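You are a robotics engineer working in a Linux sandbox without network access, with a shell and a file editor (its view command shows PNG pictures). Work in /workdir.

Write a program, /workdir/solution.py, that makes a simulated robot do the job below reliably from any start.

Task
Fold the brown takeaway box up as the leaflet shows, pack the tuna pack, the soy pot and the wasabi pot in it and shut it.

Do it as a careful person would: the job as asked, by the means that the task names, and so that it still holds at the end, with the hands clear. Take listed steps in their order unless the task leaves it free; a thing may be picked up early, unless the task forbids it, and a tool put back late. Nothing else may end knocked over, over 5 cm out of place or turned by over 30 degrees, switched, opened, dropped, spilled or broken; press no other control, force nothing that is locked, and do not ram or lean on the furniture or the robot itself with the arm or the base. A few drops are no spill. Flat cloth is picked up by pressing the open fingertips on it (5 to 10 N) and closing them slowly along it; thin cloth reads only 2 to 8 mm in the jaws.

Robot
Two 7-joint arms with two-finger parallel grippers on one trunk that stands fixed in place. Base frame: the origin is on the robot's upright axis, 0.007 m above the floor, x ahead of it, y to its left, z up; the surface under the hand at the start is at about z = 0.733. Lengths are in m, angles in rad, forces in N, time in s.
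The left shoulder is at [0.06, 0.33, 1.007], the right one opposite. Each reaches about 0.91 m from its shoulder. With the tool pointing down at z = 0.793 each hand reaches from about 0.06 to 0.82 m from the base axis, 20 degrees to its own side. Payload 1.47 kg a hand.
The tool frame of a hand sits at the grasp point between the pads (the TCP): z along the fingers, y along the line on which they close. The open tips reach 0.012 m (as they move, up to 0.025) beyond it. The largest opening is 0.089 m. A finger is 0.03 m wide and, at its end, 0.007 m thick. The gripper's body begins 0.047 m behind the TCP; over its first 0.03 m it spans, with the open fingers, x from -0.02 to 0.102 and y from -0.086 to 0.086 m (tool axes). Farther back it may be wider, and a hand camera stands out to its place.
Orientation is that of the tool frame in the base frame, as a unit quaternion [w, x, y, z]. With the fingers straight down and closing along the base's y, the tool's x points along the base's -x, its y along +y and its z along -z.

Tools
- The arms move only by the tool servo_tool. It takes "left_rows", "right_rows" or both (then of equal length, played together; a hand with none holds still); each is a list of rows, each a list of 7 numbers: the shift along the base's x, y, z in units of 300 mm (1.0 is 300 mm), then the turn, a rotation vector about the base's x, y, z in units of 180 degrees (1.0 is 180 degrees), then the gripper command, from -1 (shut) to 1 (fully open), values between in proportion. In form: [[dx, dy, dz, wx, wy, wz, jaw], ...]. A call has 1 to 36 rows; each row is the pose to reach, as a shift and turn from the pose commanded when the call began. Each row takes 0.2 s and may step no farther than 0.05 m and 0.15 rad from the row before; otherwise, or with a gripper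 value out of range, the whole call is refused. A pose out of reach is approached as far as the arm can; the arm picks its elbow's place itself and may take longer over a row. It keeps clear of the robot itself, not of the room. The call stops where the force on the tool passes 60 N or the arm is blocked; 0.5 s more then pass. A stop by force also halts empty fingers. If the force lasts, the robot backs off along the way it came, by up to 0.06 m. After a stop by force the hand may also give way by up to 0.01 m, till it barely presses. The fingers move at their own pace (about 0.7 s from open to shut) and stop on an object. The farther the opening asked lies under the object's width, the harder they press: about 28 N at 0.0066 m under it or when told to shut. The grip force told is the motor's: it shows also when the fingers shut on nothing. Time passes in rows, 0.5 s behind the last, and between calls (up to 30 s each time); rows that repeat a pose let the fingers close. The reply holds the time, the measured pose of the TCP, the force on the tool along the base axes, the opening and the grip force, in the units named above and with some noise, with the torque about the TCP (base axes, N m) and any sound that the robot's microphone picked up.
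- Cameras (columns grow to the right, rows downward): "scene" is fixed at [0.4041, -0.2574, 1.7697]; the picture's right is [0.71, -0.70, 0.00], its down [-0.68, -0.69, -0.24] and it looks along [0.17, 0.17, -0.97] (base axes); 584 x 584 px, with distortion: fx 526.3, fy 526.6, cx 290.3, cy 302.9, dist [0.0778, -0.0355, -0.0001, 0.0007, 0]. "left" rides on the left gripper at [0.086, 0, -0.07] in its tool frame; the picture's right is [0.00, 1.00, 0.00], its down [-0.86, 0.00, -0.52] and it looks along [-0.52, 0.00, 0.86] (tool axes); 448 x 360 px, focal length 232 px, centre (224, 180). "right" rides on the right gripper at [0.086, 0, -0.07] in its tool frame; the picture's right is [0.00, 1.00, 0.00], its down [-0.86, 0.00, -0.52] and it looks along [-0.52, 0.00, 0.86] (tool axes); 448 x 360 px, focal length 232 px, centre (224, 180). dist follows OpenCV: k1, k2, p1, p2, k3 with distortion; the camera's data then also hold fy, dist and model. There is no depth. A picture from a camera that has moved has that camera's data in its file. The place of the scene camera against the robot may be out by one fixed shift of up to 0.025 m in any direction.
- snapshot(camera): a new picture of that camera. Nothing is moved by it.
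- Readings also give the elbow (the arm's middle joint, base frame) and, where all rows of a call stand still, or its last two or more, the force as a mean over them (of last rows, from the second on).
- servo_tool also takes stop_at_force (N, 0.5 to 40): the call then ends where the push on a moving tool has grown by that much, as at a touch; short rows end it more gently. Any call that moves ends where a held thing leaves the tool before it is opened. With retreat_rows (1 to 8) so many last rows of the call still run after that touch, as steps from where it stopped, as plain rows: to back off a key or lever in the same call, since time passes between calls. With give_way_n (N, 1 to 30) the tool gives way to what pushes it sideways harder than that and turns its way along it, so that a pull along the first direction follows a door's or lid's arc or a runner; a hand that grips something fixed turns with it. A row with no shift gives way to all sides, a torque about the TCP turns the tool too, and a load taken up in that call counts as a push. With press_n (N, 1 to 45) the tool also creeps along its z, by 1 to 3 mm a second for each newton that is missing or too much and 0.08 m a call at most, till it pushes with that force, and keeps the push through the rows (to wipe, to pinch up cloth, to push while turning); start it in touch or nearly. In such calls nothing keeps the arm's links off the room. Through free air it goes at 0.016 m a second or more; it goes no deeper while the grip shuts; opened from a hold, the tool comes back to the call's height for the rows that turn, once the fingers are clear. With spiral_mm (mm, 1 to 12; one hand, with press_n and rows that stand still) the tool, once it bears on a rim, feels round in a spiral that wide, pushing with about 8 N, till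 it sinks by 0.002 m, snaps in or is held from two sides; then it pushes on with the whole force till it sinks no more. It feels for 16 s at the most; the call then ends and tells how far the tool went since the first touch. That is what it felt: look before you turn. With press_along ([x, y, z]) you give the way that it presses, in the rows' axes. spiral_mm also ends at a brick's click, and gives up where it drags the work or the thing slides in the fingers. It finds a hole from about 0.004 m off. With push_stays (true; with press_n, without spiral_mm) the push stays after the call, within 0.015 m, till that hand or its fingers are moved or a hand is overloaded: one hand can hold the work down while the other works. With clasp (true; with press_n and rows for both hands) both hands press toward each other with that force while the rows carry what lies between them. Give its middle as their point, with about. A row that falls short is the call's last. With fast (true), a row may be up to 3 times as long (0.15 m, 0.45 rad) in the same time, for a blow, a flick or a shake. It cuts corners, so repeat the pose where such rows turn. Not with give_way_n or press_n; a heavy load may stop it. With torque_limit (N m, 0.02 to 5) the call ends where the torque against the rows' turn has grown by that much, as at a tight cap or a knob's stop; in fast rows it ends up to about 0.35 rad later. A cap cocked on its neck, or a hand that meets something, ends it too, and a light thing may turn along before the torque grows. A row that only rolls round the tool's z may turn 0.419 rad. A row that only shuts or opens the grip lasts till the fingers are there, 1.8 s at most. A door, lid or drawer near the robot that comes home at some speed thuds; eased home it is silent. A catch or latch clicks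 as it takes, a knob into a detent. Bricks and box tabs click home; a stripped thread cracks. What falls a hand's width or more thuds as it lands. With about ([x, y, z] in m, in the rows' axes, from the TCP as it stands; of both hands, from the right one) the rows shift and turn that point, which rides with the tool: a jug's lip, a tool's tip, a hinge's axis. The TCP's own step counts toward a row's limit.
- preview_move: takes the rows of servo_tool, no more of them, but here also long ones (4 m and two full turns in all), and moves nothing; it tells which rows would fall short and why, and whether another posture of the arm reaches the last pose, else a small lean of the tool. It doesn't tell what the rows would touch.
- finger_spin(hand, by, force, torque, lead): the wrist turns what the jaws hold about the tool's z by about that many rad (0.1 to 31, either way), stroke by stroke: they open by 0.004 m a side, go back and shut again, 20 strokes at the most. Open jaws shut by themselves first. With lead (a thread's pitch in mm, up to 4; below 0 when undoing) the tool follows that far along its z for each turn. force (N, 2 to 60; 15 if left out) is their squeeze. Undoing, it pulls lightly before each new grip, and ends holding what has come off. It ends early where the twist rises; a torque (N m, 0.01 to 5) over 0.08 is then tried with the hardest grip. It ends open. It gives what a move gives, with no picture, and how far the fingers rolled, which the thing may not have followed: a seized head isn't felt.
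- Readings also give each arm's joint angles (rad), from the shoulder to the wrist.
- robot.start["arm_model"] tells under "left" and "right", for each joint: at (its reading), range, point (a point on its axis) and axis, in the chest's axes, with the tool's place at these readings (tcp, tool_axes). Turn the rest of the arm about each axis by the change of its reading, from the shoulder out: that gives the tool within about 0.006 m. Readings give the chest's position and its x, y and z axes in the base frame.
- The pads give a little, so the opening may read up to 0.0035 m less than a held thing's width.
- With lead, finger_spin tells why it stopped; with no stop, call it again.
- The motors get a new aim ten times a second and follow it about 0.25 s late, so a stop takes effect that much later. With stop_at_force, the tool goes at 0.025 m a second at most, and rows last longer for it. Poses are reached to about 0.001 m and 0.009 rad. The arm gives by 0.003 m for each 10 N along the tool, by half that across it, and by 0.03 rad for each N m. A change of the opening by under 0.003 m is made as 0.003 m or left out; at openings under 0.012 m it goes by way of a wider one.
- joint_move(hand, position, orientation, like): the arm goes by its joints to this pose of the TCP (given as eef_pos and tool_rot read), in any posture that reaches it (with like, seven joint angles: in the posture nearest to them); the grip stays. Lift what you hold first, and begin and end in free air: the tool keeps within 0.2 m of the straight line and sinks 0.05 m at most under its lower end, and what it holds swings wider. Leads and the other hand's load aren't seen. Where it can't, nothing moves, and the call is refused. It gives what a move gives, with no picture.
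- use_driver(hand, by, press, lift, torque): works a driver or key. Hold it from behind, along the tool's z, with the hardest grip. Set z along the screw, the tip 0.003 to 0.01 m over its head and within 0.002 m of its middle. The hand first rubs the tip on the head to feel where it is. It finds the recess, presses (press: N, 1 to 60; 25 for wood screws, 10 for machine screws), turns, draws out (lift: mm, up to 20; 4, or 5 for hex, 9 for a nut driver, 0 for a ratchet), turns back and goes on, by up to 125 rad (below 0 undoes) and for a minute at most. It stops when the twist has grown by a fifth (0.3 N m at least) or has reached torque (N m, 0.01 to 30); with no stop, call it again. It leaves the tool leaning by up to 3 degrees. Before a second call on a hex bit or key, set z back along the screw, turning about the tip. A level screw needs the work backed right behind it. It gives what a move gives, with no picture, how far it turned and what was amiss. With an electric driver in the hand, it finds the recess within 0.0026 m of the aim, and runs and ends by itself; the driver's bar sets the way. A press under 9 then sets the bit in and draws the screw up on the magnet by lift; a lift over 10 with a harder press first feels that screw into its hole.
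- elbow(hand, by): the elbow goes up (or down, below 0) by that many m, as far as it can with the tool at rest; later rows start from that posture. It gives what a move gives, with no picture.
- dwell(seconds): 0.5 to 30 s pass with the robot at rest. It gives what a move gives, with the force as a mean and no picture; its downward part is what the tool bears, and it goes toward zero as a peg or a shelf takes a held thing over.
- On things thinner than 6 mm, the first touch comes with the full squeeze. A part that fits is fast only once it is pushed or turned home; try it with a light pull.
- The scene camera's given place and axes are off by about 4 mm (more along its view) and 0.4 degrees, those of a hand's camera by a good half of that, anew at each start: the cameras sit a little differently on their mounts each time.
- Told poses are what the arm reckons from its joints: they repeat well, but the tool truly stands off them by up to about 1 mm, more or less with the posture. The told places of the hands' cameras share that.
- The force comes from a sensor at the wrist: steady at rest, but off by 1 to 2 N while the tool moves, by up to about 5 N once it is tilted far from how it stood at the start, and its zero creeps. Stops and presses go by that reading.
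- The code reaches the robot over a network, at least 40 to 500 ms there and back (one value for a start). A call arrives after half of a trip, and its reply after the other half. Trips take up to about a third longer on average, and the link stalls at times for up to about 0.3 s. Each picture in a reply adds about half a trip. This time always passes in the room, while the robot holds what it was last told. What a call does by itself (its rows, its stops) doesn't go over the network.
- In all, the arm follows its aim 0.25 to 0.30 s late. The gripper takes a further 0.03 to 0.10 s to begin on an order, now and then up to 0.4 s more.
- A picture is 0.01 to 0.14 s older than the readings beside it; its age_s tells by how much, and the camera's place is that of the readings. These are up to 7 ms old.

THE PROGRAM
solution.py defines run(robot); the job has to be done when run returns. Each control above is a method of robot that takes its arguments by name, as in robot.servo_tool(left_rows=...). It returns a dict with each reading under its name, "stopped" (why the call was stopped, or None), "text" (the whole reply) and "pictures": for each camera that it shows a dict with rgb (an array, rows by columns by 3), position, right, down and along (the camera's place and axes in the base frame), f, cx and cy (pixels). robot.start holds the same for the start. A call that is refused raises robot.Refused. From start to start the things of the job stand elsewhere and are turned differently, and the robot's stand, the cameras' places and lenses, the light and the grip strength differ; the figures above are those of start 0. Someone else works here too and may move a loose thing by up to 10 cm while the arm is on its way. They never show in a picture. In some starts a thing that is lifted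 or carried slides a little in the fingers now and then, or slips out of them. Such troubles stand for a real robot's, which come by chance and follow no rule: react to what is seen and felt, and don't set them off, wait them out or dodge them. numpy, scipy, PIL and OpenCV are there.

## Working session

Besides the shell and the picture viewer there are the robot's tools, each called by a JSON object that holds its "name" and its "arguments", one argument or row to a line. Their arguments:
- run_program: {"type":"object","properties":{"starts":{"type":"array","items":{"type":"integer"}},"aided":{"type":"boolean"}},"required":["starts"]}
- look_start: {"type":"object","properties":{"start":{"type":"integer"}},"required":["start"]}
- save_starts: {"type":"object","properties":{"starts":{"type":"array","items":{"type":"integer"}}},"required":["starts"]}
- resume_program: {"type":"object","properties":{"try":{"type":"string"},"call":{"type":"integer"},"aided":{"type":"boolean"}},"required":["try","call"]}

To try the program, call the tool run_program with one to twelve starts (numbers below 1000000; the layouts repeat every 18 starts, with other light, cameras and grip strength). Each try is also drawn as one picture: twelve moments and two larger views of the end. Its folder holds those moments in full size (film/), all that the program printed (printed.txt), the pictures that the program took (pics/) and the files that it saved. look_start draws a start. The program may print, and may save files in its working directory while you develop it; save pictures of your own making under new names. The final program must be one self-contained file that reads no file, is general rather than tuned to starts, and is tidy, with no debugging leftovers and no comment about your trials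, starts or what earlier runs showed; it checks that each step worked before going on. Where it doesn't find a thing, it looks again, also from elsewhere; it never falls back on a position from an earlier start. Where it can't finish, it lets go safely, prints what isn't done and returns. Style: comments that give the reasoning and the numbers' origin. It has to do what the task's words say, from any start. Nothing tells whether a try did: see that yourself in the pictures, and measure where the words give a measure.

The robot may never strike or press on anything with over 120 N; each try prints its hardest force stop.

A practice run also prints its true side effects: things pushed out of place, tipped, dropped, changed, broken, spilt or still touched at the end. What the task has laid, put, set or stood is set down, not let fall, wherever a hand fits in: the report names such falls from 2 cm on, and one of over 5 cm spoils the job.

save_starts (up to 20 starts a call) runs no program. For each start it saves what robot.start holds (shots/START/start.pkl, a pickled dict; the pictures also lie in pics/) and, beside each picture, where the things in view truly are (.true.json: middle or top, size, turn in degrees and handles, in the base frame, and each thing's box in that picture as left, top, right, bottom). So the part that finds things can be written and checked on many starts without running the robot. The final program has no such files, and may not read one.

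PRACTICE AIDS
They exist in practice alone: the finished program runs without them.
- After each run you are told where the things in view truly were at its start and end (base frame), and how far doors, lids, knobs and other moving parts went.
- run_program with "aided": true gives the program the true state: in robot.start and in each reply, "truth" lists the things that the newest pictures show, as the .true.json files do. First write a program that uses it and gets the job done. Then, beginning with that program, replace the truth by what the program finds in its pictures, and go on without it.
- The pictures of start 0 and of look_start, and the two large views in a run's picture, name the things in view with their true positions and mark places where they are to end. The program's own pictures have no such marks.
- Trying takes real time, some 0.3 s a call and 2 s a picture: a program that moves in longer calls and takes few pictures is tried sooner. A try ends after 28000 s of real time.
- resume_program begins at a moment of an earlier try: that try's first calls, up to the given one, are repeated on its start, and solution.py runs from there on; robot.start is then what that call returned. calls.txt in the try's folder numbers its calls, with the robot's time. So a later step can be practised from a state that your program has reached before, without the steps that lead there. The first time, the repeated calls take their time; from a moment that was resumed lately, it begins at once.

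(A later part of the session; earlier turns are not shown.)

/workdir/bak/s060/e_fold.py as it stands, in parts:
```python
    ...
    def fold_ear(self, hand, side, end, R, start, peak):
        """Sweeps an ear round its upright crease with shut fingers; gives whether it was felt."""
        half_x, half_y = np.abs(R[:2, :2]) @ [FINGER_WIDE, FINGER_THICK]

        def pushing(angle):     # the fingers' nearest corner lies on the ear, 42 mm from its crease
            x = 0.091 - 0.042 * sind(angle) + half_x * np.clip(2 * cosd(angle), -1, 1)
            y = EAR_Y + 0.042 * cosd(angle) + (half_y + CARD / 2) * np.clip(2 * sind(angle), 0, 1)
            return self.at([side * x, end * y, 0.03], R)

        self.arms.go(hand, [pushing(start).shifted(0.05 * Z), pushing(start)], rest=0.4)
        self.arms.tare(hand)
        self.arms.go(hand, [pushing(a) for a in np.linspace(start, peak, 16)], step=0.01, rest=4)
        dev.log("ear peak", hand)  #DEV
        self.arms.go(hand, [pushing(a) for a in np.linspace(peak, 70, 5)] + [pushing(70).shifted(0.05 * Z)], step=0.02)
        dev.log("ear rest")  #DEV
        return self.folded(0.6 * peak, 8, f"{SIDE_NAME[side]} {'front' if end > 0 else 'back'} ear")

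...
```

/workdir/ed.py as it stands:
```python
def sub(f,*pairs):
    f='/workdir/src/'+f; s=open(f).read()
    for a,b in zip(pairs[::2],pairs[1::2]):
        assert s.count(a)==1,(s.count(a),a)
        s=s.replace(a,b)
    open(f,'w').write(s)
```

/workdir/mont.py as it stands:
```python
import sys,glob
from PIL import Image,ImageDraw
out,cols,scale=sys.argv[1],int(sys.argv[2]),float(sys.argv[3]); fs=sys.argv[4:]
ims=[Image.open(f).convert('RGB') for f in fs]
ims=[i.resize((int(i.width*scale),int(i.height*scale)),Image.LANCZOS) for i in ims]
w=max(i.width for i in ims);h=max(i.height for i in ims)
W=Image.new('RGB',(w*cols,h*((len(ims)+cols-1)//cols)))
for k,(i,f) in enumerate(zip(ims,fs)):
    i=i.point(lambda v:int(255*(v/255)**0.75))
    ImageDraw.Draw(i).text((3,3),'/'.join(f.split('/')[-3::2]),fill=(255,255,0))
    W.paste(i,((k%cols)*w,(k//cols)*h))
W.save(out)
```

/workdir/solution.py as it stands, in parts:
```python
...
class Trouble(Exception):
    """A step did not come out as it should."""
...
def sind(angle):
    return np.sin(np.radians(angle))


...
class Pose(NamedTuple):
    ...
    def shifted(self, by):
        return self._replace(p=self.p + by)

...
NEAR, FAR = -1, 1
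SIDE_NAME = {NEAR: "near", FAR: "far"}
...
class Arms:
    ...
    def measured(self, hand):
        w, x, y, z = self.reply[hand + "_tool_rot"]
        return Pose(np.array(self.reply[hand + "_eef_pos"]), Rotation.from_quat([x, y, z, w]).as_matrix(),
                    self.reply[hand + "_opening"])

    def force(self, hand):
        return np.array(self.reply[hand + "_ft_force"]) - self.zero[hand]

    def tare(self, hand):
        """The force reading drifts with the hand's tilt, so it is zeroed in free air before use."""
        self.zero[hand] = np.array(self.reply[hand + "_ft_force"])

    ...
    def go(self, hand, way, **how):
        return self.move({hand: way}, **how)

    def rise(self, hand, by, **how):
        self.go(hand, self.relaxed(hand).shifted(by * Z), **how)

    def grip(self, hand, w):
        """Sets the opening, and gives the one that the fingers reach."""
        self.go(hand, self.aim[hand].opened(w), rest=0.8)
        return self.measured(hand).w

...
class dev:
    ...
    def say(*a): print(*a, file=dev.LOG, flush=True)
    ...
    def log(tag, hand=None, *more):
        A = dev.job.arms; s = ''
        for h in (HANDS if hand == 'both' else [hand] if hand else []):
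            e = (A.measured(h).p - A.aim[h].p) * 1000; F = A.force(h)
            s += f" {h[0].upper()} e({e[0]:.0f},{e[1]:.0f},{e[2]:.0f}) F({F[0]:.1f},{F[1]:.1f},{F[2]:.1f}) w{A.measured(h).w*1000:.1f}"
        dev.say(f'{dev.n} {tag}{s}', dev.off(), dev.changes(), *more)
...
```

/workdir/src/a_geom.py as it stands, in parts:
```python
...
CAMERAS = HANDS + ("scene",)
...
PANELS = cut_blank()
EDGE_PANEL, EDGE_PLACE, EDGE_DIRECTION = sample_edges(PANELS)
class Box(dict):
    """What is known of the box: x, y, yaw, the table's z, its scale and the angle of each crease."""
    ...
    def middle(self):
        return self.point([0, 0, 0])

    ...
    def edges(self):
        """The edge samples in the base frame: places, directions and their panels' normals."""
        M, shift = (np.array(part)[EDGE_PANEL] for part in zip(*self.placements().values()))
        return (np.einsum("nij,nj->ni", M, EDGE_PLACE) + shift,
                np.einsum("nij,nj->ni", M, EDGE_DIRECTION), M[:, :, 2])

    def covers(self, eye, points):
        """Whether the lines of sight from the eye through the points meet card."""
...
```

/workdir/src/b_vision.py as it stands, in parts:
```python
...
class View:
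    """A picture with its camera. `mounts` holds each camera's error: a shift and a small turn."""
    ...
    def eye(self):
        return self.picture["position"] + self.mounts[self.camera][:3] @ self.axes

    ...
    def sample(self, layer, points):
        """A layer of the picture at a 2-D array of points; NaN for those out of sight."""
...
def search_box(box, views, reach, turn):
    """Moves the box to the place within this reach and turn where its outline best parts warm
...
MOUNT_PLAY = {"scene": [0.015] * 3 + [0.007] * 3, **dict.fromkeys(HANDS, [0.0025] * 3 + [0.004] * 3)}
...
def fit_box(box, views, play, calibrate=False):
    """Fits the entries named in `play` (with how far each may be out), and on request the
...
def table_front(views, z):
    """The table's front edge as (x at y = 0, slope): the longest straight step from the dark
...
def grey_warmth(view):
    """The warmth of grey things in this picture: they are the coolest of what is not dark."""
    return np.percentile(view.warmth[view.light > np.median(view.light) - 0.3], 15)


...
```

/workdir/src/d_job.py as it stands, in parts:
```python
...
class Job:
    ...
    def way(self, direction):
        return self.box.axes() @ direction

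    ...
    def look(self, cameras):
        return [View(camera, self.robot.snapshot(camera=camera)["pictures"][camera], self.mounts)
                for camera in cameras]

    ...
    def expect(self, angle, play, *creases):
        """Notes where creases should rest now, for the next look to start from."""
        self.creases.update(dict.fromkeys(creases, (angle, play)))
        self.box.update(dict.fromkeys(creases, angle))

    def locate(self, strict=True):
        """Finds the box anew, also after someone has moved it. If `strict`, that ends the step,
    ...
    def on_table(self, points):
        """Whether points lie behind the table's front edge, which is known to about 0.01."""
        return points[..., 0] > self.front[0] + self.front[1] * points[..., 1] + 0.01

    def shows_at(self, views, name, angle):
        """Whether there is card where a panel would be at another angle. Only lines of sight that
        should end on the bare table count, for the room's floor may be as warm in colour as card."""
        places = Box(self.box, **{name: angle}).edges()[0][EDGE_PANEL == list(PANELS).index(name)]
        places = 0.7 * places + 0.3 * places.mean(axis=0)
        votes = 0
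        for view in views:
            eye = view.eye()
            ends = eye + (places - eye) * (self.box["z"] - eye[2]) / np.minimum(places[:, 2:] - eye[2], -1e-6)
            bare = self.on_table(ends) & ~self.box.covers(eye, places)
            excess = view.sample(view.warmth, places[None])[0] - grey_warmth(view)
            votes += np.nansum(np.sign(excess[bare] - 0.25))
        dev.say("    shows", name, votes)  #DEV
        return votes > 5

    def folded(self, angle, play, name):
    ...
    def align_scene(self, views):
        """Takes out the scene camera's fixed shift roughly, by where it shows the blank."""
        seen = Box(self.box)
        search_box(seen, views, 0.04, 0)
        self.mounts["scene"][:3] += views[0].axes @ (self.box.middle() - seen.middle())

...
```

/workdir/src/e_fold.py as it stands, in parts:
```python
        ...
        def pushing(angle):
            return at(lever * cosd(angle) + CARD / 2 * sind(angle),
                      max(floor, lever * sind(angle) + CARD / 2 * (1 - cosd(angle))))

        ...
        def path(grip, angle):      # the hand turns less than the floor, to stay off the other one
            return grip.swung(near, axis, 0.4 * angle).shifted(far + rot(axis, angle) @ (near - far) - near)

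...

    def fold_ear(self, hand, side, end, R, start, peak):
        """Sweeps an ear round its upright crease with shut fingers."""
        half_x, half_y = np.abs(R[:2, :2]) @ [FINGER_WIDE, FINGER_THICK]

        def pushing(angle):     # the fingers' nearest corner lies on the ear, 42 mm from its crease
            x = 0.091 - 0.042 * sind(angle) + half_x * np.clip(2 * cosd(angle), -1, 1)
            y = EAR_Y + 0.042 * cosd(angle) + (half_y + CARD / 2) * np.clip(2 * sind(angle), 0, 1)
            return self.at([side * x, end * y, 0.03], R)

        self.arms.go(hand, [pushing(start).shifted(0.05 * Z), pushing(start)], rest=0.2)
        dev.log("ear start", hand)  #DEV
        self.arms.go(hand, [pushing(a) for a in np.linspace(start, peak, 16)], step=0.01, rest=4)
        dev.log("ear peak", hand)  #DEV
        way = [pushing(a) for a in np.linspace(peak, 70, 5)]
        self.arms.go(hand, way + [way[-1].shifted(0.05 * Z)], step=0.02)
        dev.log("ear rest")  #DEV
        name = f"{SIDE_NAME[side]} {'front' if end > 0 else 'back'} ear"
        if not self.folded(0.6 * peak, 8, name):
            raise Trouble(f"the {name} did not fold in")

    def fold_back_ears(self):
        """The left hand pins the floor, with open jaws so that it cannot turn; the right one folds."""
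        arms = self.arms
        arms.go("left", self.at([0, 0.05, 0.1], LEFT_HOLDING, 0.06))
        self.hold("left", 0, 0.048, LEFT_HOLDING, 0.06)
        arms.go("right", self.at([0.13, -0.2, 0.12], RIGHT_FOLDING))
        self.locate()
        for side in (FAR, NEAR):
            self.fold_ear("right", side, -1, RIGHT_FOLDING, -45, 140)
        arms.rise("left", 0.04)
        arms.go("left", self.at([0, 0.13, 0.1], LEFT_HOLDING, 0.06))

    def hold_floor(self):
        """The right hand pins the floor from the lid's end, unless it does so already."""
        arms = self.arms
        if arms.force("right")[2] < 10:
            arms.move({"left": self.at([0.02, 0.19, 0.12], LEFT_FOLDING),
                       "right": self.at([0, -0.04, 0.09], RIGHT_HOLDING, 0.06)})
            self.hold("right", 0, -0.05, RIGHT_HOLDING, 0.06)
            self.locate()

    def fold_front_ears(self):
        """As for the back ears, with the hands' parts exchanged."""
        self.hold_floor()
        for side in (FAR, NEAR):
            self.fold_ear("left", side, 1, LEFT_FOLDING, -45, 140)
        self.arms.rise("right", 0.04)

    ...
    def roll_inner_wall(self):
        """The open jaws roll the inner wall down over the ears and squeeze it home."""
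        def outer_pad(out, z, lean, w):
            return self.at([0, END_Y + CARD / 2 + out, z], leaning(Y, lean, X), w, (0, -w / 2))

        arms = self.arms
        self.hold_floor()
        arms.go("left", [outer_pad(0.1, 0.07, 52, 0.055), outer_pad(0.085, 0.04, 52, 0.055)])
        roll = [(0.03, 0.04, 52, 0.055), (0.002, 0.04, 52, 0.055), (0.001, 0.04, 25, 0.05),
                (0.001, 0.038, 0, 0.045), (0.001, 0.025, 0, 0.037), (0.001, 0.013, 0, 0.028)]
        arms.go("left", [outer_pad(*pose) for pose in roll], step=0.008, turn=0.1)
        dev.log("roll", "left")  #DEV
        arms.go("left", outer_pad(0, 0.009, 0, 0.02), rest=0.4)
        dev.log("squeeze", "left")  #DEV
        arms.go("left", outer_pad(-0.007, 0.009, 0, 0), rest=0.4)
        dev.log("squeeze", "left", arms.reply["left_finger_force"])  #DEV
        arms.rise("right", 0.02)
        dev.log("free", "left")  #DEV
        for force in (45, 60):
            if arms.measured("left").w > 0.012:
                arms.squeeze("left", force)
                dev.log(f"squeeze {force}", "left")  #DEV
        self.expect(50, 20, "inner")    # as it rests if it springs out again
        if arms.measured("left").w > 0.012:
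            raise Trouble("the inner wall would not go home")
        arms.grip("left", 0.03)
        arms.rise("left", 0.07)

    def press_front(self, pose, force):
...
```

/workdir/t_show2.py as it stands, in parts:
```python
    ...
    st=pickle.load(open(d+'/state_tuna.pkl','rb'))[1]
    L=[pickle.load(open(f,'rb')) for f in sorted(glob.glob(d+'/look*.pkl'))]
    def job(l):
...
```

```bash
cd /workdir && ./L fold_near_side . 190
```

```text
runs/086_start4019
== fold_near_side call 34 t 66
46 peel push L e(-3,-6,12) F(-5.7,-1.2,20.8) R e(6,-1,4) F(11.6,1.2,-0.1) w81.9 box(0.6,-1.1,0.7,-0.4) 
47 peel 15 R e(5,-1,4) F(11.0,0.7,1.3) w81.9 box(-1.4,-1.1,21.6,-0.4,tilt 14) bac=4 fs=7 ns=14
48 peel 30 R e(5,-1,4) F(9.5,0.5,3.6) w81.9 box(-9.3,-1.0,41.6,-0.4,tilt 28) bac=8 fro=2 ns=28
49 peel 44 R e(5,-1,6) F(9.3,0.7,6.5) w82.4 box(-21.3,-1.0,58.6,-0.4,tilt 42) bac=13 fs=8 ns=42
63  LOC (0.498,-0.148,0.1) box(0.6,-1.1,0.7,-0.1) q0.52 ns:14/15
65 bend 80 L e(5,-5,16) F(1.8,-4.9,19.5) R e(-3,-0,-1) F(-4.5,-0.8,0.2) w40.8 box(0.6,-1.1,0.7,-0.1) bac=0 fs=1 ns=74
68 bend peak L e(5,-4,16) F(1.9,-4.6,19.6) R e(-2,-0,-1) F(-4.1,-1.8,0.8) w40.8 box(0.6,-1.1,0.7,-0.1) ns=88
69 bend rest box(0.6,-1.1,0.7,-0.1) ns=48
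71 bend 80 L e(5,-4,16) F(0.8,-2.7,20.3) R e(-1,-0,-0) F(-3.3,-0.5,-1.8) box(0.6,-0.1,0.7,-0.1) ns=85
74 bend peak L e(5,-4,16) F(1.0,-2.8,20.3) R e(2,0,3) F(-2.6,-1.6,6.3) box(0.6,-0.1,0.7,-0.1) fro=0 nbe=-63 nfe=-63 ns=156
75 bend rest box(0.6,-0.1,0.7,-0.1) nbe=-33 nfe=-33 ns=91
79  LOC (0.499,-0.148,0.3) box(0.4,-0.4,0.7,-0.3) q0.66 ns:90/91 nfe:-25/-33 nbe:-33/-33
    shows near side -75.0
== fold_far_side call 79 t 164
89 swing L e(-4,1,-0) F(-5.3,4.4,-0.8) w3.1 R e(6,1,13) F(0.0,1.2,19.7) box(28.4,0.5,69.6,-0.3,tilt 47) bac=13 fs=41 fw=5 ns=49
92 swung box(0.4,-1.4,1.7,-0.3,tilt 1) bac=-0 fs=19 fw=1 nfe=-32 ns=77
102  LOC (0.498,-0.148,0.4) box(0.9,-0.9,0.7,-0.4) q0.60 ns:80/81 nbe:-32/-33 fs:18/19
104 bend 80 L e(3,-5,15) F(1.1,-3.1,20.5) R e(0,-1,-2) F(3.9,0.3,-4.3) w40.8 box(-0.1,-0.9,0.7,-0.4) fs=78 ns=81
107 bend peak L e(3,-5,15) F(0.6,-2.7,20.6) R e(1,-1,-1) F(3.0,-0.8,-1.4) w40.8 box(-0.1,-0.9,0.7,-0.4) fs=88
108 bend rest box(-0.1,-0.9,0.7,-0.4) fs=49
110 bend 80 L e(3,-5,15) F(0.0,-1.8,21.2) R e(1,-0,-1) F(2.7,0.5,-2.2) box(-0.1,-0.9,0.7,-0.4) fs=84
113 bend peak L e(3,-5,15) F(0.2,-1.9,20.7) R e(4,-0,8) F(-0.1,-1.7,13.8) box(-0.1,-0.9,0.7,-0.4) fbe=-70 ffe=-70 fs=158
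114 bend rest box(-0.1,-0.9,0.7,-0.4) fbe=-34 ffe=-34 fs=90
118  LOC (0.498,-0.148,0.2) box(0.1,-0.9,0.7,-0.2) q0.56 ns:80/81 nfe:-33/-32 nbe:-33/-33 fs:91/90 ffe:-34/-34 fbe:-33/-34
    shows far side -115.0
== fold_back_ears call 118 t 253
128  LOC (0.497,-0.148,0.4) box(0.6,-1.0,0.7,-0.4) q0.66 ns:79/81 nfe:-30/-32 nbe:-32/-33 fs:91/90 ffe:-35/-34 fbe:-34/-34
129 ear start R e(-0,0,0) F(-0.4,0.5,-0.3) box(0.6,-1.0,0.7,-0.4) 
131 ear peak R e(1,0,1) F(-0.6,0.3,0.0) box(0.6,-1.0,0.7,-0.4) fbe=142 fs=85
132 ear rest box(0.6,-1.0,0.7,-0.4) fbe=82
135  LOC (0.498,-0.148,0.2) box(0.3,-1.2,0.7,-0.2) q0.55 ns:79/81 nfe:-28/-32 nbe:-31/-33 fs:85/84 ffe:-35/-34
    shows far back ear -67.0
136 ear start R e(-0,0,0) F(-0.4,0.3,-0.1) box(0.3,-1.2,0.7,-0.2) nbe=-28
138 ear peak R e(-0,-0,0) F(0.6,0.2,0.3) box(0.3,-1.2,0.7,-0.2) nbe=143 ns=85
139 ear rest box(0.3,-1.2,0.7,-0.2) nbe=83
142  LOC (0.497,-0.148,0.2) box(0.8,-1.1,0.7,-0.2) q0.63 ns:88/85 fs:85/84 ffe:-35/-34
    shows near back ear -63.0
   ! 143 ['held l 2
== fold_front_ears call 145 t 311
154  LOC (0.498,-0.149,0.2) box(0.3,0.0,0.7,-0.2) q0.57 ns:85/85 fs:84/84 ffe:-35/-34
155 ear start L e(0,0,-0) F(-0.1,-0.1,0.1) box(0.3,0.0,0.7,-0.2) 
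157 ear peak L e(-1,-0,0) F(-0.2,0.3,0.4) box(0.3,0.0,0.7,-0.2) ffe=141
158 ear rest box(0.3,0.0,0.7,-0.2) ffe=82
161  LOC (0.498,-0.149,0.2) box(0.1,-0.1,0.7,-0.2) q0.52 ns:82/85 fs:87/85
    shows far front ear -65.0
162 ear start L e(-1,0,-1) F(0.2,-0.1,0.5) box(0.1,-0.1,0.7,-0.2) 
164 ear peak L e(-1,0,-0) F(0.4,0.5,0.8) box(1.1,-0.2,0.7,-0.2) nfe=143
165 ear rest box(1.1,-0.2,0.7,-0.2) nfe=83
168  LOC (0.498,-0.149,0.3) box(1.3,0.3,0.7,-0.3) q0.55 ns:87/85 fs:86/85
    shows near front ear -51.0
   ! 169 ['held r 2
== crease_front call 170 t 366
174  LOC (0.498,-0.149,0.3) box(1.2,-0.1,0.7,-0.3) q0.71 ns:86/85 fs:86/85
182 swing L e(3,-3,10) F(0.3,-1.4,17.5) R e(-0,-4,0) F(-1.3,-6.2,2.7) w3.1 box(0.3,17.8,57.6,-0.3,tilt 36) bac=-3 fro=33 ns=89 top=3
185 swung box(0.2,-0.1,0.7,-0.3) bac=-0 fro=14 top=-0
195  LOC (0.498,-0.148,0.3) box(0.1,-0.6,0.7,-0.3) q0.56 ns:81/90 fs:87/85 fro:14/14
== right_sides call 195 t 413
197 nudge L e(2,1,1) F(4.9,-2.1,-0.4) box(0.1,-0.6,0.7,-0.3) fs=91 fro=11
200 nudge L e(-3,0,-0) F(-3.4,0.3,0.9) box(0.1,-0.6,0.7,-0.3) ns=91
205  LOC (0.498,-0.149,0.4) box(0.1,-0.3,0.7,-0.4) q0.56 ns:92/91 fs:92/90 fro:11/11
== raise_front call 205 t 434
207 front 90 L e(-0,0,-0) F(0.6,1.4,-0.9) box(0.1,-0.3,0.7,-0.4) ffe=89 fs=85 fro=85 inn=7 nfe=89 ns=87 top=8
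208 over L e(-0,0,2) F(-0.7,3.9,2.1) box(0.1,-0.3,0.7,-0.4) ffe=93 fro=91 inn=14 top=50
214 flat L e(-0,-5,7) F(-1.0,-2.6,8.9) box(0.1,-0.3,0.7,-0.4) ffe=89 fs=90 fro=87 inn=10 ns=90 top=97
215 rest box(0.1,-0.3,0.7,-0.4) ffe=87 fro=49 inn=2 nfe=87 top=56
== lock_front call 215 t 463
217 roll L e(1,-1,3) F(1.1,-1.5,3.6) w28.9 box(0.1,-0.3,0.7,-0.4) ffe=90 fro=89 inn=53 nfe=90 top=98
218 squeeze L e(1,-2,6) F(-0.9,-0.5,7.8) w23.1 box(0.1,-0.3,0.7,-0.4) inn=62
219 squeeze L e(1,-4,6) F(-0.8,-2.7,8.0) w22.4 box(0.1,-0.3,0.7,-0.4) inn=64 top=96 21.1
   ! 220 ['held r 1
221 free L e(1,-4,6) F(0.0,-0.8,7.0) w22.1 box(0.1,-0.3,0.7,-0.4) inn=66 top=94
   ! 222 ['fingers rolled: -0.105', 'strokes: 1']
223 squeeze 45 L e(3,-1,4) F(-0.1,0.5,7.2) w22.9 box(6.1,2.6,0.7,3.6) inn=74 top=89
   ! 224 ['fingers rolled: -0.105', 'strokes: 1']
225 squeeze 60 L e(2,-2,5) F(1.2,-0.7,3.9) w17.7 box(3.1,-0.3,0.7,0.6) inn=92 top=77
225 TROUBLE the inner wall would not go home L e(2,-2,5) F(1.2,-0.7,3.9) w17.7 R e(0,1,-0) F(-0.4,0.3,-0.2) w59.3 box(3.1,-0.3,0.7,0.6) 
237  LOC (0.498,-0.152,0.3) box(0.9,-0.9,0.7,-0.3) q0.56 ns:91/90 fs:91/90
246  LOC (0.498,-0.152,0.3) box(0.6,-0.6,0.7,-0.3) q0.56 ns:92/90 nfe:77/90 fs:91/90 fro:57/90
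248 roll L e(-1,0,0) F(0.6,0.3,-0.1) w28.1 box(0.6,-0.6,0.7,-0.3) inn=101 top=78
249 squeeze L e(-0,-0,-0) F(0.1,-0.1,-0.5) w20.0 box(0.6,-0.6,0.7,-0.3) 
250 squeeze L e(0,2,0) F(-0.7,3.4,0.6) w9.6 box(0.6,-0.6,0.7,-0.3)  23.3
   ! 251 ['held r 1
252 free L e(0,0,0) F(-0.1,0.6,-0.4) w9.1 box(1.6,-2.6,0.7,-0.3) 
   ! 256 ['heard: click, click']
259 seat L e(8,-6,25) F(1.3,-0.7,31.0) box(1.6,-1.9,0.7,-0.3) inn=86 top=93
== bring_box_near call 260 t 556
```

```bash
cd /workdir && P=runs/085_start4019/pics; R=($(ls $P/*_right.png)); S=($(ls $P/*_left.png)); python3 mont.py v/t4019b.png 4 0.8 ${S[20]} ${S[21]} ${S[22]} ${S[23]} ${S[24]} ${S[25]} ${S[26]} ${S[27]}; sed -n 213,300p runs/085_start4019/calls.txt | awk '{printf "%s:%s ", $1, substr($4,1,2)}'
```

```text
213:se 214:se 215:se 216:se 217:se 218:se 219:se 220:se 221:se 222:se 223:fi 224:se 225:fi 226:se 227:se 228:se 229:se 230:se 231:jo 232:jo 233:sn 234:sn 235:sn 236:se 237:se 238:se 239:se 240:se 241:se 242:sn 243:sn 244:sn 245:se 246:se 247:se 248:se 249:se 250:se 251:fi 252:se 253:fi 254:se 255:se 256:se 257:se 258:se 259:jo 260:jo 261:sn 262:sn 263:sn 264:se 265:se 266:se 267:se 268:se 269:sn 270:sn 271:sn 272:se 273:se 274:se 275:se 276:se 277:se 278:sn 279:sn 280:sn 281:se 282:se 283:se 284:se 285:jo 286:jo 287:sn 288:sn 289:sn 290:se 291:se 292:se 293:se 294:se 295:se 296:sn 297:sn 298:sn 299:se 300:se 
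```

View /workdir/v/t4019b.png

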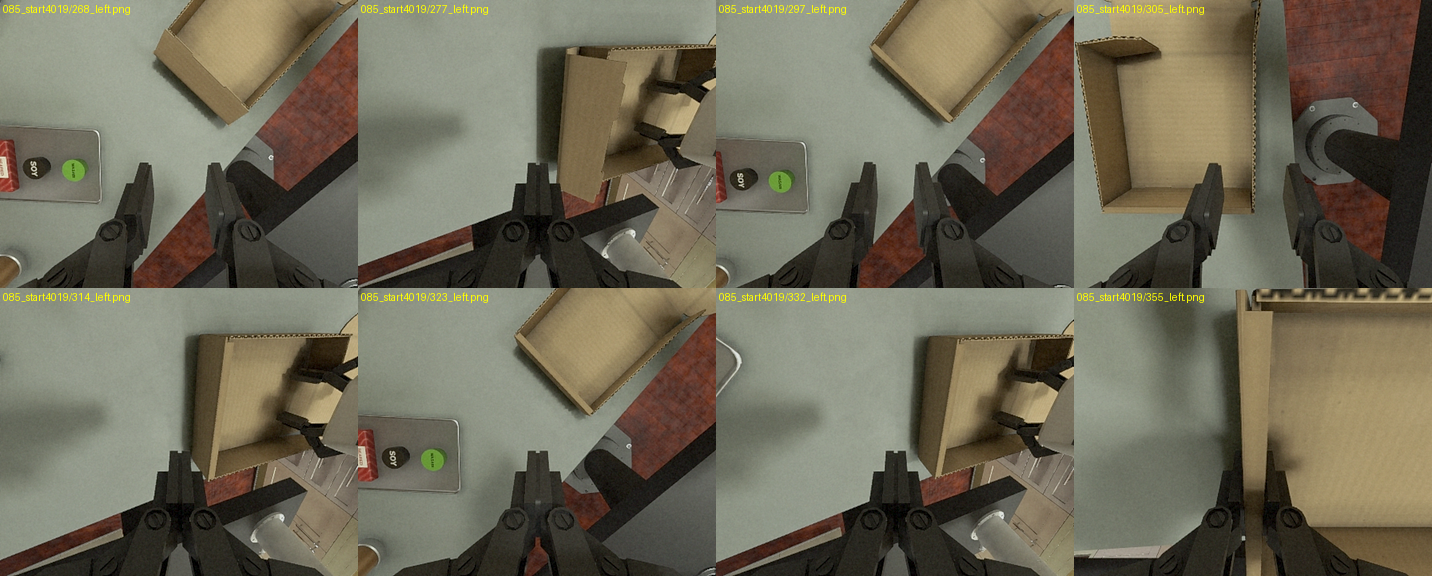

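```bash
cd /workdir && cat > t_rec.py <<'EOF'
import json,glob,sys,os,pickle
from PIL import Image
src=''.join(open(f).read() for f in sorted(glob.glob('src/[a-g]_*.py')))
exec(''.join(l for l in src.splitlines(True) if not l.rstrip().endswith('#DEV')))
np.set_printoptions(precision=3,suppress=True,linewidth=200)
def load(D):
    D=D+'/pics/'; job=Job.__new__(Job); mounts=job.mounts={c:np.zeros(6) for c in MOUNT_PLAY}
    def V(n):
        cam=n.split('_')[1]; j=D+n+'.json'
        if not os.path.exists(j): j=D+'000_'+cam+'.json'
        c=json.load(open(j)); c={k:(np.array(v) if isinstance(v,list) else v) for k,v in c.items()}; c['rgb']=np.array(Image.open(D+n+'.png').convert('RGB'))
        v=View(cam,c,mounts); v.name=n; return v
    N=[os.path.basename(f)[:-4] for f in sorted(glob.glob(D+'*.png'))][3:]
    looks=[[V(n) for n in N[i-1:i+2]] for i,n in enumerate(N) if n.endswith('right')]
    box=job.box=Box(dict.fromkeys(PANELS,0.0),x=0.55,y=-0.1,z=0.74,yaw=0.0,scale=1.0); vs=looks[0]
    search_box(box,vs[:2],0.3,180); fit_box(box,vs[:2],{"x":0.02,"y":0.02,"z":0.02,"yaw":5})
    job.align_scene(vs[2:]); job.front=table_front(vs,box['z'])
    box.update(x=0.51,y=-0.16,yaw=0); vs=sum(looks[3:6],[])
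    search_box(box,vs[:2],0.12,30); fit_box(box,vs[:2],{"x":0.02,"y":0.02,"yaw":5}); job.align_scene(vs[2::3])
    fit_box(box,vs,{"x":0.02,"y":0.02,"z":0.01,"yaw":5,"scale":0.02},calibrate=True); job.creases={}; job.cameras=CAMERAS
    return job,looks
if __name__=='__main__':
    job,looks=load('runs/085_start4019'); print(job.box.middle(),job.front)
    job.expect(87,5,'near side','far side'); job.expect(84,8,'near back ear','far back ear','near front ear','far front ear'); job.expect(50,15,'front','top'); job.expect(50,20,'inner')
    for vs in looks[19:26]:
        job.look=lambda c:vs; job.locate(False); b=job.box
        print(vs[0].name,vs[0].picture['position'],vs[1].picture['position'],'fit',b.middle(),np.array([b[k] for k in('yaw','front','top','inner')]))
EOF
python3 t_rec.py
```

```text
[ 0.497 -0.148  0.753] (np.float64(0.3440000000000002), np.float64(-0.10999999999999976))
268_left [ 0.496 -0.013  1.109] [ 0.518 -0.403  1.108] fit [ 0.506 -0.175  0.753] [ 2.967 44.252 39.831 42.917]
277_left [0.598 0.056 0.957] [ 0.514 -0.325  0.813] fit [ 0.508 -0.175  0.753] [ 2.641 42.181 52.214 51.865]
297_left [ 0.5   -0.044  1.108] [ 0.52  -0.434  1.108] fit [ 0.507 -0.177  0.753] [ 3.536 50.056 48.622 47.892]
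305_left [ 0.413 -0.172  0.998] [ 0.512 -0.403  1.108] fit [ 0.499 -0.163  0.753] [ 0.727 52.036 55.285 47.097]
314_left [0.601 0.055 0.957] [ 0.501 -0.323  0.812] fit [ 0.503 -0.155  0.753] [-0.066 49.574 55.758 53.488]
323_left [ 0.499 -0.013  1.109] [ 0.502 -0.404  1.108] fit [ 0.5   -0.169  0.753] [ 0.413 52.197 69.269 16.272]
332_left [0.604 0.073 0.957] [ 0.503 -0.305  0.812] fit [ 0.502 -0.145  0.753] [ 0.073 56.258 51.386 47.617]
```

```bash
cd /workdir; grep -h "^[0-9]* \(roll\|squeeze\|free\)" runs/083_*/log.txt | cut -c1-110; for d in runs/085_*; do echo -n "$(grep -c spin $d/calls.txt) "; done
```

```text
218 roll L e(1,-0,2) F(0.3,-1.1,4.6) w28.4  
219 squeeze L e(1,-2,5) F(-0.1,-2.3,8.5) w23.1  
220 squeeze L e(1,-3,6) F(-1.0,-1.4,10.4) w19.6   24.4
222 free L e(2,-3,6) F(-0.8,0.9,8.9) w16.8  
224 squeeze 45 L e(2,-1,5) F(-0.4,0.2,7.1) w9.5  
223 roll L e(0,-0,1) F(-0.1,-1.9,2.3) w27.6  
224 squeeze L e(0,-2,4) F(-0.5,-4.3,5.1) w23.2  
225 squeeze L e(0,-5,5) F(0.7,-6.7,6.0) w22.0   24.0
227 free L e(0,-3,5) F(-1.9,-1.2,7.5) w21.6  
229 squeeze 45 L e(2,0,4) F(0.4,0.8,7.2) w15.9  
231 squeeze 60 L e(1,-2,4) F(-0.1,0.3,6.4) w9.6  
218 roll L e(0,-2,4) F(0.3,-1.5,3.9) w28.7  
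219 squeeze L e(-0,-2,5) F(-0.4,-0.7,5.8) w23.4  
220 squeeze L e(-0,-3,6) F(-1.1,-2.4,6.4) w20.6   20.3
222 free L e(1,-3,6) F(0.2,-0.5,6.7) w19.2  
224 squeeze 45 L e(1,-1,5) F(0.1,-0.4,5.3) w9.5  
218 roll L e(1,-1,3) F(-0.3,-0.9,2.2) w28.1  
219 squeeze L e(1,-2,5) F(-0.6,-1.0,5.2) w23.0  
220 squeeze L e(1,-4,6) F(-0.3,-3.1,4.9) w21.8   23.9
222 free L e(2,-3,6) F(-0.1,0.1,6.2) w19.9  
224 squeeze 45 L e(3,1,4) F(-0.4,1.9,5.6) w10.9  
218 roll L e(1,-0,1) F(-1.2,-2.3,3.2) w28.6  
219 squeeze L e(1,-2,5) F(-1.4,-2.5,6.4) w23.1  
220 squeeze L e(1,-2,5) F(-2.4,-1.0,8.0) w18.0   23.2
222 free L e(2,-2,5) F(-0.3,-0.1,7.3) w9.2  
220 roll L e(1,-0,1) F(1.1,-1.5,3.6) w28.5  
221 squeeze L e(1,-1,4) F(-0.5,-1.3,7.9) w23.2  
222 squeeze L e(1,-2,5) F(-2.0,0.6,8.8) w18.9   24.5
224 free L e(2,-1,5) F(0.7,-0.6,6.6) w9.1  
4 2 1 1 1 1 1 1 0 2 2 0 
```

```bash
cd /workdir
cat > t_ear.py <<'EOF'
from t_rec import *
import collections
def votes(j,view,name,angle):
    places=Box(j.box,**{name:angle}).edges()[0][EDGE_PANEL==list(PANELS).index(name)]; places=0.7*places+0.3*places.mean(axis=0); eye=view.eye()
    ends=eye+(places-eye)*(j.box['z']-eye[2])/np.minimum(places[:,2:]-eye[2],-1e-6); bare=j.on_table(ends)&~j.box.covers(eye,places)
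    ex=(view.sample(view.warmth,places[None])[0]-grey_warmth(view))[bare]; return int((ex>0.25).sum()),int((ex<=0.25).sum())
A=(-50,-35,-20,-5)
def show(j,vs,n): return ' | '.join(v.camera[0]+' '+' '.join('%d/%d'%votes(j,v,n,a) for a in A) for v in vs)
def best(j,vs,n): return max(w-g for v in vs for a in A for w,g in [votes(j,v,n,a)])
job,looks=load('runs/085_start4019')
job.expect(81,8,'near side','far side'); job.expect(84,8,'near back ear','far back ear'); job.expect(-15,15,'near front ear','far front ear')
job.look=lambda c:looks[12]; job.locate(False); print(looks[12][0].name,job.box['near side'],show(job,looks[12],'near back ear'))
res=collections.defaultdict(list)
for d in sorted(glob.glob('runs/083_*')+glob.glob('runs/065_*')+glob.glob('runs/086_*')):
    st=pickle.load(open(d+'/state_crease_front.pkl','rb'))[1]
    L=[pickle.load(open(f,'rb')) for f in sorted(glob.glob(d+'/look*.pkl'))]
    for a,b in zip(L[1:],L[2:]):
        for n in b[1]:
            if 'ear' in n and b[1][n][0]>50 and b[1][n]!=a[1].get(n) and b[1][n][1]>3:
                j=Job.__new__(Job); j.box=Box(b[0]); j.front=st['front']; vs=[View(c,p,b[2]) for c,p in b[3]]
                fit_box(j.box,vs,{"x":0.02,"y":0.02,"yaw":5,**{k:p for k,(_,p) in b[1].items()}}); res[n,b[1][n][0]].append(best(j,vs,n))
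                if d.endswith('4019'): print(n,show(j,vs,n))
for k,v in res.items(): print(k,v)
EOF
python3 t_ear.py
```

```text
170_left 85.48199859121746 l 0/0 0/0 0/0 0/0 | r 0/26 0/35 0/39 0/39 | s 0/39 0/39 0/39 11/15
near side l 0/0 0/0 2/39 2/22 | r 0/0 0/0 0/0 0/0 | s 0/90 0/83 0/69 0/65
near side l 0/0 0/0 0/0 0/13 | r 0/0 0/0 0/0 0/0 | s 25/65 24/57 22/46 21/43
far back ear l 0/0 0/0 0/0 0/0 | r 0/39 0/39 0/39 0/39 | s 0/29 1/29 2/29 2/29
near back ear l 0/0 0/0 0/0 0/0 | r 0/19 0/23 0/32 0/39 | s 0/26 0/31 0/35 0/21
far front ear l 1/31 1/27 2/20 7/0 | r 0/0 0/0 0/0 0/0 | s 0/39 0/39 0/39 0/39
near front ear l 6/16 6/19 8/24 6/33 | r 0/0 0/0 0/0 0/0 | s 0/39 0/39 1/34 0/21
near side l 0/0 0/3 0/6 1/7 | r 0/0 0/0 0/0 0/0 | s 37/53 23/58 22/45 21/41
('near side', 87) [0, 0, 0, 0, 0, 0, 0, 0, 0, 0, 0, 0, 0, 0, 1, 0, 0, 2, 0, 0, 0, 0, 0, 0, 0, 0, 0, 1, 7, 0, 0, 0, 0, 0]
('near side', 78) [0, 0, 0, 0, 6, 0, 6, 0, 0, 0, 2, 33, 0, 0, 0, 0, 0]
('far back ear', 84.0) [0, 0, 0, 0, 0, 0, 0, 0, 0, 0, 0, 0, 0, 0, 0, 0, 0]
('near back ear', 84.0) [0, 0, 0, 0, 0, 0, 0, 0, 0, 0, 0, 0, 0, 0, 0, 0, 0]
('far front ear', 84.0) [2, 2, 6, 1, 2, 0, 2, 4, 5, 0, 4, 0, 0, 2, 4, 2, 7]
('near front ear', 84.0) [0, 0, 0, 0, 0, 0, 0, 0, 0, 0, 0, 0, 0, 0, 0, 0, 0]
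('far back ear', 90.0) [0, 0, 0, 0, 0, 0, 0, 0, 0, 0, 0, 0, 0, 0, 0]
('near back ear', 90.0) [0, 0, 0, 0, 0, 0, 0, 0, 0, 0, 0, 0, 0, 0, 0]
('near wing', 54) [3, 0, 0, 0, 0, 0, 20, 4, 2, 0, 0, 0, 0, 0, 20]
('near wing', 87) [0, -6, 0, 0, 0, -29]
```

```bash
cd /workdir && P=runs/085_start4019/pics; Q=runs/086_start4019/pics; R=($(ls $Q/*_right.png)); python3 mont.py v/t4019c.png 3 1.1 $P/163_right.png $P/171_right.png $P/170_left.png ${R[13]} $P/184_right.png $P/204_right.png; sed -n 133,146p runs/085_start4019/calls.txt | tr '\n' ';'; echo;  sed -n 133,146p runs/086_start4019/calls.txt | tr '\n' ';'; ls runs/085_start4019/film
```

```text
133 290.1 s snapshot;134 290.8 s snapshot;135 291.4 s snapshot;136 294.8 s servo_tool;137 303.0 s servo_tool;138 304.3 s servo_tool;139 306.9 s servo_tool;140 307.4 s snapshot;141 308.1 s snapshot;142 308.7 s snapshot;143 310.8 s servo_tool;144 312.4 s servo_tool;145 314.1 s servo_tool;146 317.7 s servo_tool;
133 287.9 s snapshot;134 288.6 s snapshot;135 289.2 s snapshot;136 292.5 s servo_tool;137 300.6 s servo_tool;138 302.0 s servo_tool;139 304.6 s servo_tool;140 305.1 s snapshot;141 305.7 s snapshot;142 306.3 s snapshot;143 308.4 s servo_tool;144 310.0 s servo_tool;145 311.8 s servo_tool;146 315.3 s servo_tool;00_0s.png
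01_66s.png
02_111s.png
03_216s.png
04_291s.png
05_437s.png
06_533s.png
07_645s.png
08_721s.png
09_898s.png
10_1031s.png
11_1117s.png
```

View /workdir/v/t4019c.png

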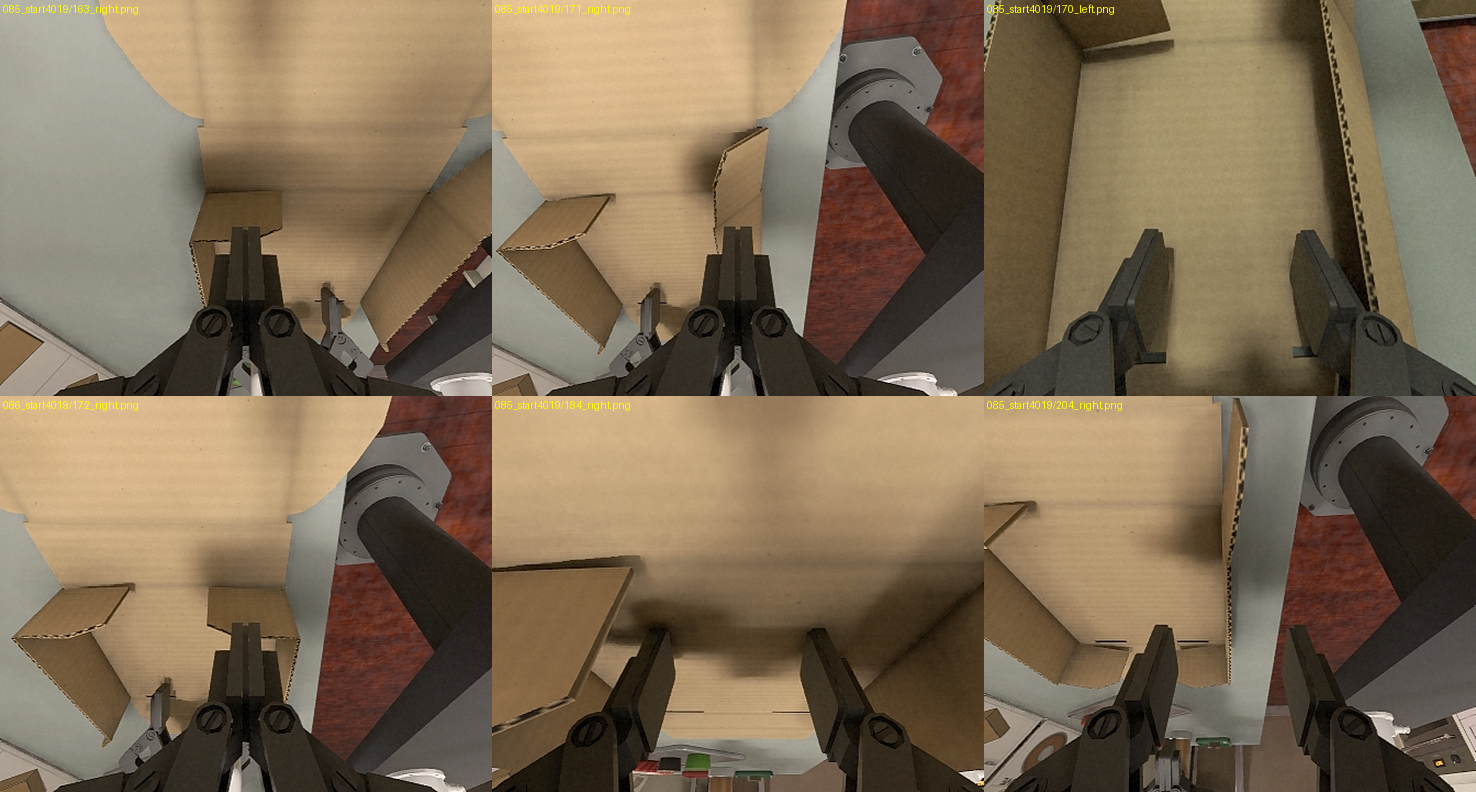

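```bash
cd /workdir && cat > /tmp/e.py <<'EOF'
from ed import sub
sub('e_fold.py',
'''    def fold_ear(self, hand, side, end, R, start, peak):
        """Sweeps an ear round its upright crease with shut fingers."""
        half_x''',
'''    def fold_ear(self, hand, side, end, R, start=-65, peak=140):
        """Sweeps an ear round its upright crease with shut fingers. Standing the side up leaves
        it splayed by up to 40 degrees, and the fingers must come down well outside it."""
        arms, name = self.arms, f"{SIDE_NAME[side]} {'front' if end > 0 else 'back'} ear"
        half_x''',
'''np.clip(2 * sind(angle), 0, 1)''','''np.clip(2 * sind(angle), -1, 1)''',
'''        self.arms.go(hand, [pushing(start).shifted(0.05 * Z), pushing(start)], rest=0.2)
''','''        arms.tare(hand)
        arms.go(hand, [pushing(start).shifted(0.05 * Z)] * 2 + [pushing(start)], rest=0.2)
''',
'''        self.arms.go(hand, [pushing(a) for a in np.linspace(start, peak, 16)], step=0.01, rest=4)
        dev.log("ear peak", hand)  #DEV
''','''        arms.go(hand, [pushing(a) for a in np.linspace(start, peak, 16)], step=0.01, rest=4)
        dev.log("ear peak", hand)  #DEV
        if np.linalg.norm(arms.force(hand)) > 4:    # an ear takes about 1 N; more is the side tipping in
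            raise Trouble(f"the {name} is caught")
''',
'''        self.arms.go(hand, way + [way[-1]''','''        arms.go(hand, way + [way[-1]''',
'''        name = f"{SIDE_NAME[side]} {'front' if end > 0 else 'back'} ear"
        if not''','''        if not''',
'''RIGHT_FOLDING, -45, 140)''','''RIGHT_FOLDING)''',
'''LEFT_FOLDING, -45, 140)''','''LEFT_FOLDING)''',
'''        for force in (45, 60):
''','''        for force in (45, 60, 60, 60):      # its tabs scrape over the floor, a little farther each time
''',
'''        self.expect(50, 20, "inner")    # as it rests if it springs out again
        if arms.measured("left").w > 0.012:
            raise Trouble("the inner wall would not go home")
        arms.grip("left", 0.03)
        arms.rise("left", 0.07)
''','''        home = arms.measured("left").w <= 0.012
        arms.grip("left", 0.03 if home else 0.045)
        arms.rise("left", 0.07)
        self.expect(90, 5, "front", "top", "inner")
        if self.shows_at(self.look(["left"]), "front", 50):
            self.expect(50, 15, "front", "top", "inner")
            raise Trouble("the front wall sprang open again")
        if not home:
            raise Trouble("the inner wall would not go home")
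''')
sub('d_job.py',
'''        votes = 0
        for view in views:
''','''        for view in views:      # each for itself, since an arm may hide the place from the others
''',
'''            votes += np.nansum(np.sign(excess[bare] - 0.25))
        dev.say("    shows", name, votes)  #DEV
        return votes > 5
''','''            dev.say("    shows", name, view.camera, np.nansum(np.sign(excess[bare] - 0.25)))  #DEV
            if np.nansum(np.sign(excess[bare] - 0.25)) > 12:
                return True
        return False
''')
EOF
PYTHONPATH=. python3 /tmp/e.py && cat > t_ear2.py <<'EOF'
exec(open('t_ear.py').read().split("A=(")[0])
res=collections.defaultdict(list); tp=collections.defaultdict(list)
for d in sorted(glob.glob('runs/083_*')+glob.glob('runs/065_*')+glob.glob('runs/064_*')+glob.glob('runs/086_*')):
    st=pickle.load(open(d+'/state_calibrate.pkl','rb'))[1]
    L=[pickle.load(open(f,'rb')) for f in sorted(glob.glob(d+'/look*.pkl'))]
    def J(b):
        j=Job.__new__(Job); j.box=Box(b[0]); j.front=st['front']; vs=[View(c,p,b[2]) for c,p in b[3]]
        fit_box(j.box,vs,{"x":0.02,"y":0.02,"yaw":5,**{k:p for k,(_,p) in b[1].items()}}); return j,vs
    def best(j,vs,n,a): return max(w-g for v in vs for w,g in [votes(j,v,n,a)])
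    for a,b in zip(L[1:],L[2:]):
        for n in b[1]:
            if (n.endswith(('side',' ear')) or n=='far wing') and b[0][n]-a[0][n]>50:
                ja,va=J(a); jb,vb=J(b); was=ja.box[n]; res[n].append(best(jb,vb,n,was)); ja.box[n]=b[0][n]; tp[n].append(best(ja,va,n,was))
for k in res: print(k,'folded: max',sorted(res[k])[-4:],'unfolded:',np.percentile(tp[k],[0,25,50,100]))
EOF
python3 t_ear2.py
./mk crease_lid 086 fold_back_ears && cat >> solution.py <<'EOF'
_fe = Job.fold_ear; _n = [0]
def fe(self, hand, side, end, R, start=-65, peak=140):
    if side == NEAR and end < 0 and not _n[0]: _n[0] = 1; start = -33
    return _fe(self, hand, side, end, R, start, peak)
Job.fold_ear = fe
EOF
```

```text
near side folded: max [2, 2, 2, 2] unfolded: [54. 69. 90. 90.]
far side folded: max [-14, -14, -5, -4] unfolded: [25. 49. 51. 78.]
far back ear folded: max [0, 0, 0, 0] unfolded: [28. 32. 35. 39.]
near back ear folded: max [0, 0, 0, 0] unfolded: [14. 22. 31. 39.]
far front ear folded: max [0, 0, 0, 0] unfolded: [15. 39. 39. 39.]
near front ear folded: max [0, 0, 0, 0] unfolded: [ 0.  0. 11. 39.]
far wing folded: max [-13, -11, -11, -8] unfolded: [27. 39. 70. 70.]
/workdir/runs/086_start4019 call 118
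```

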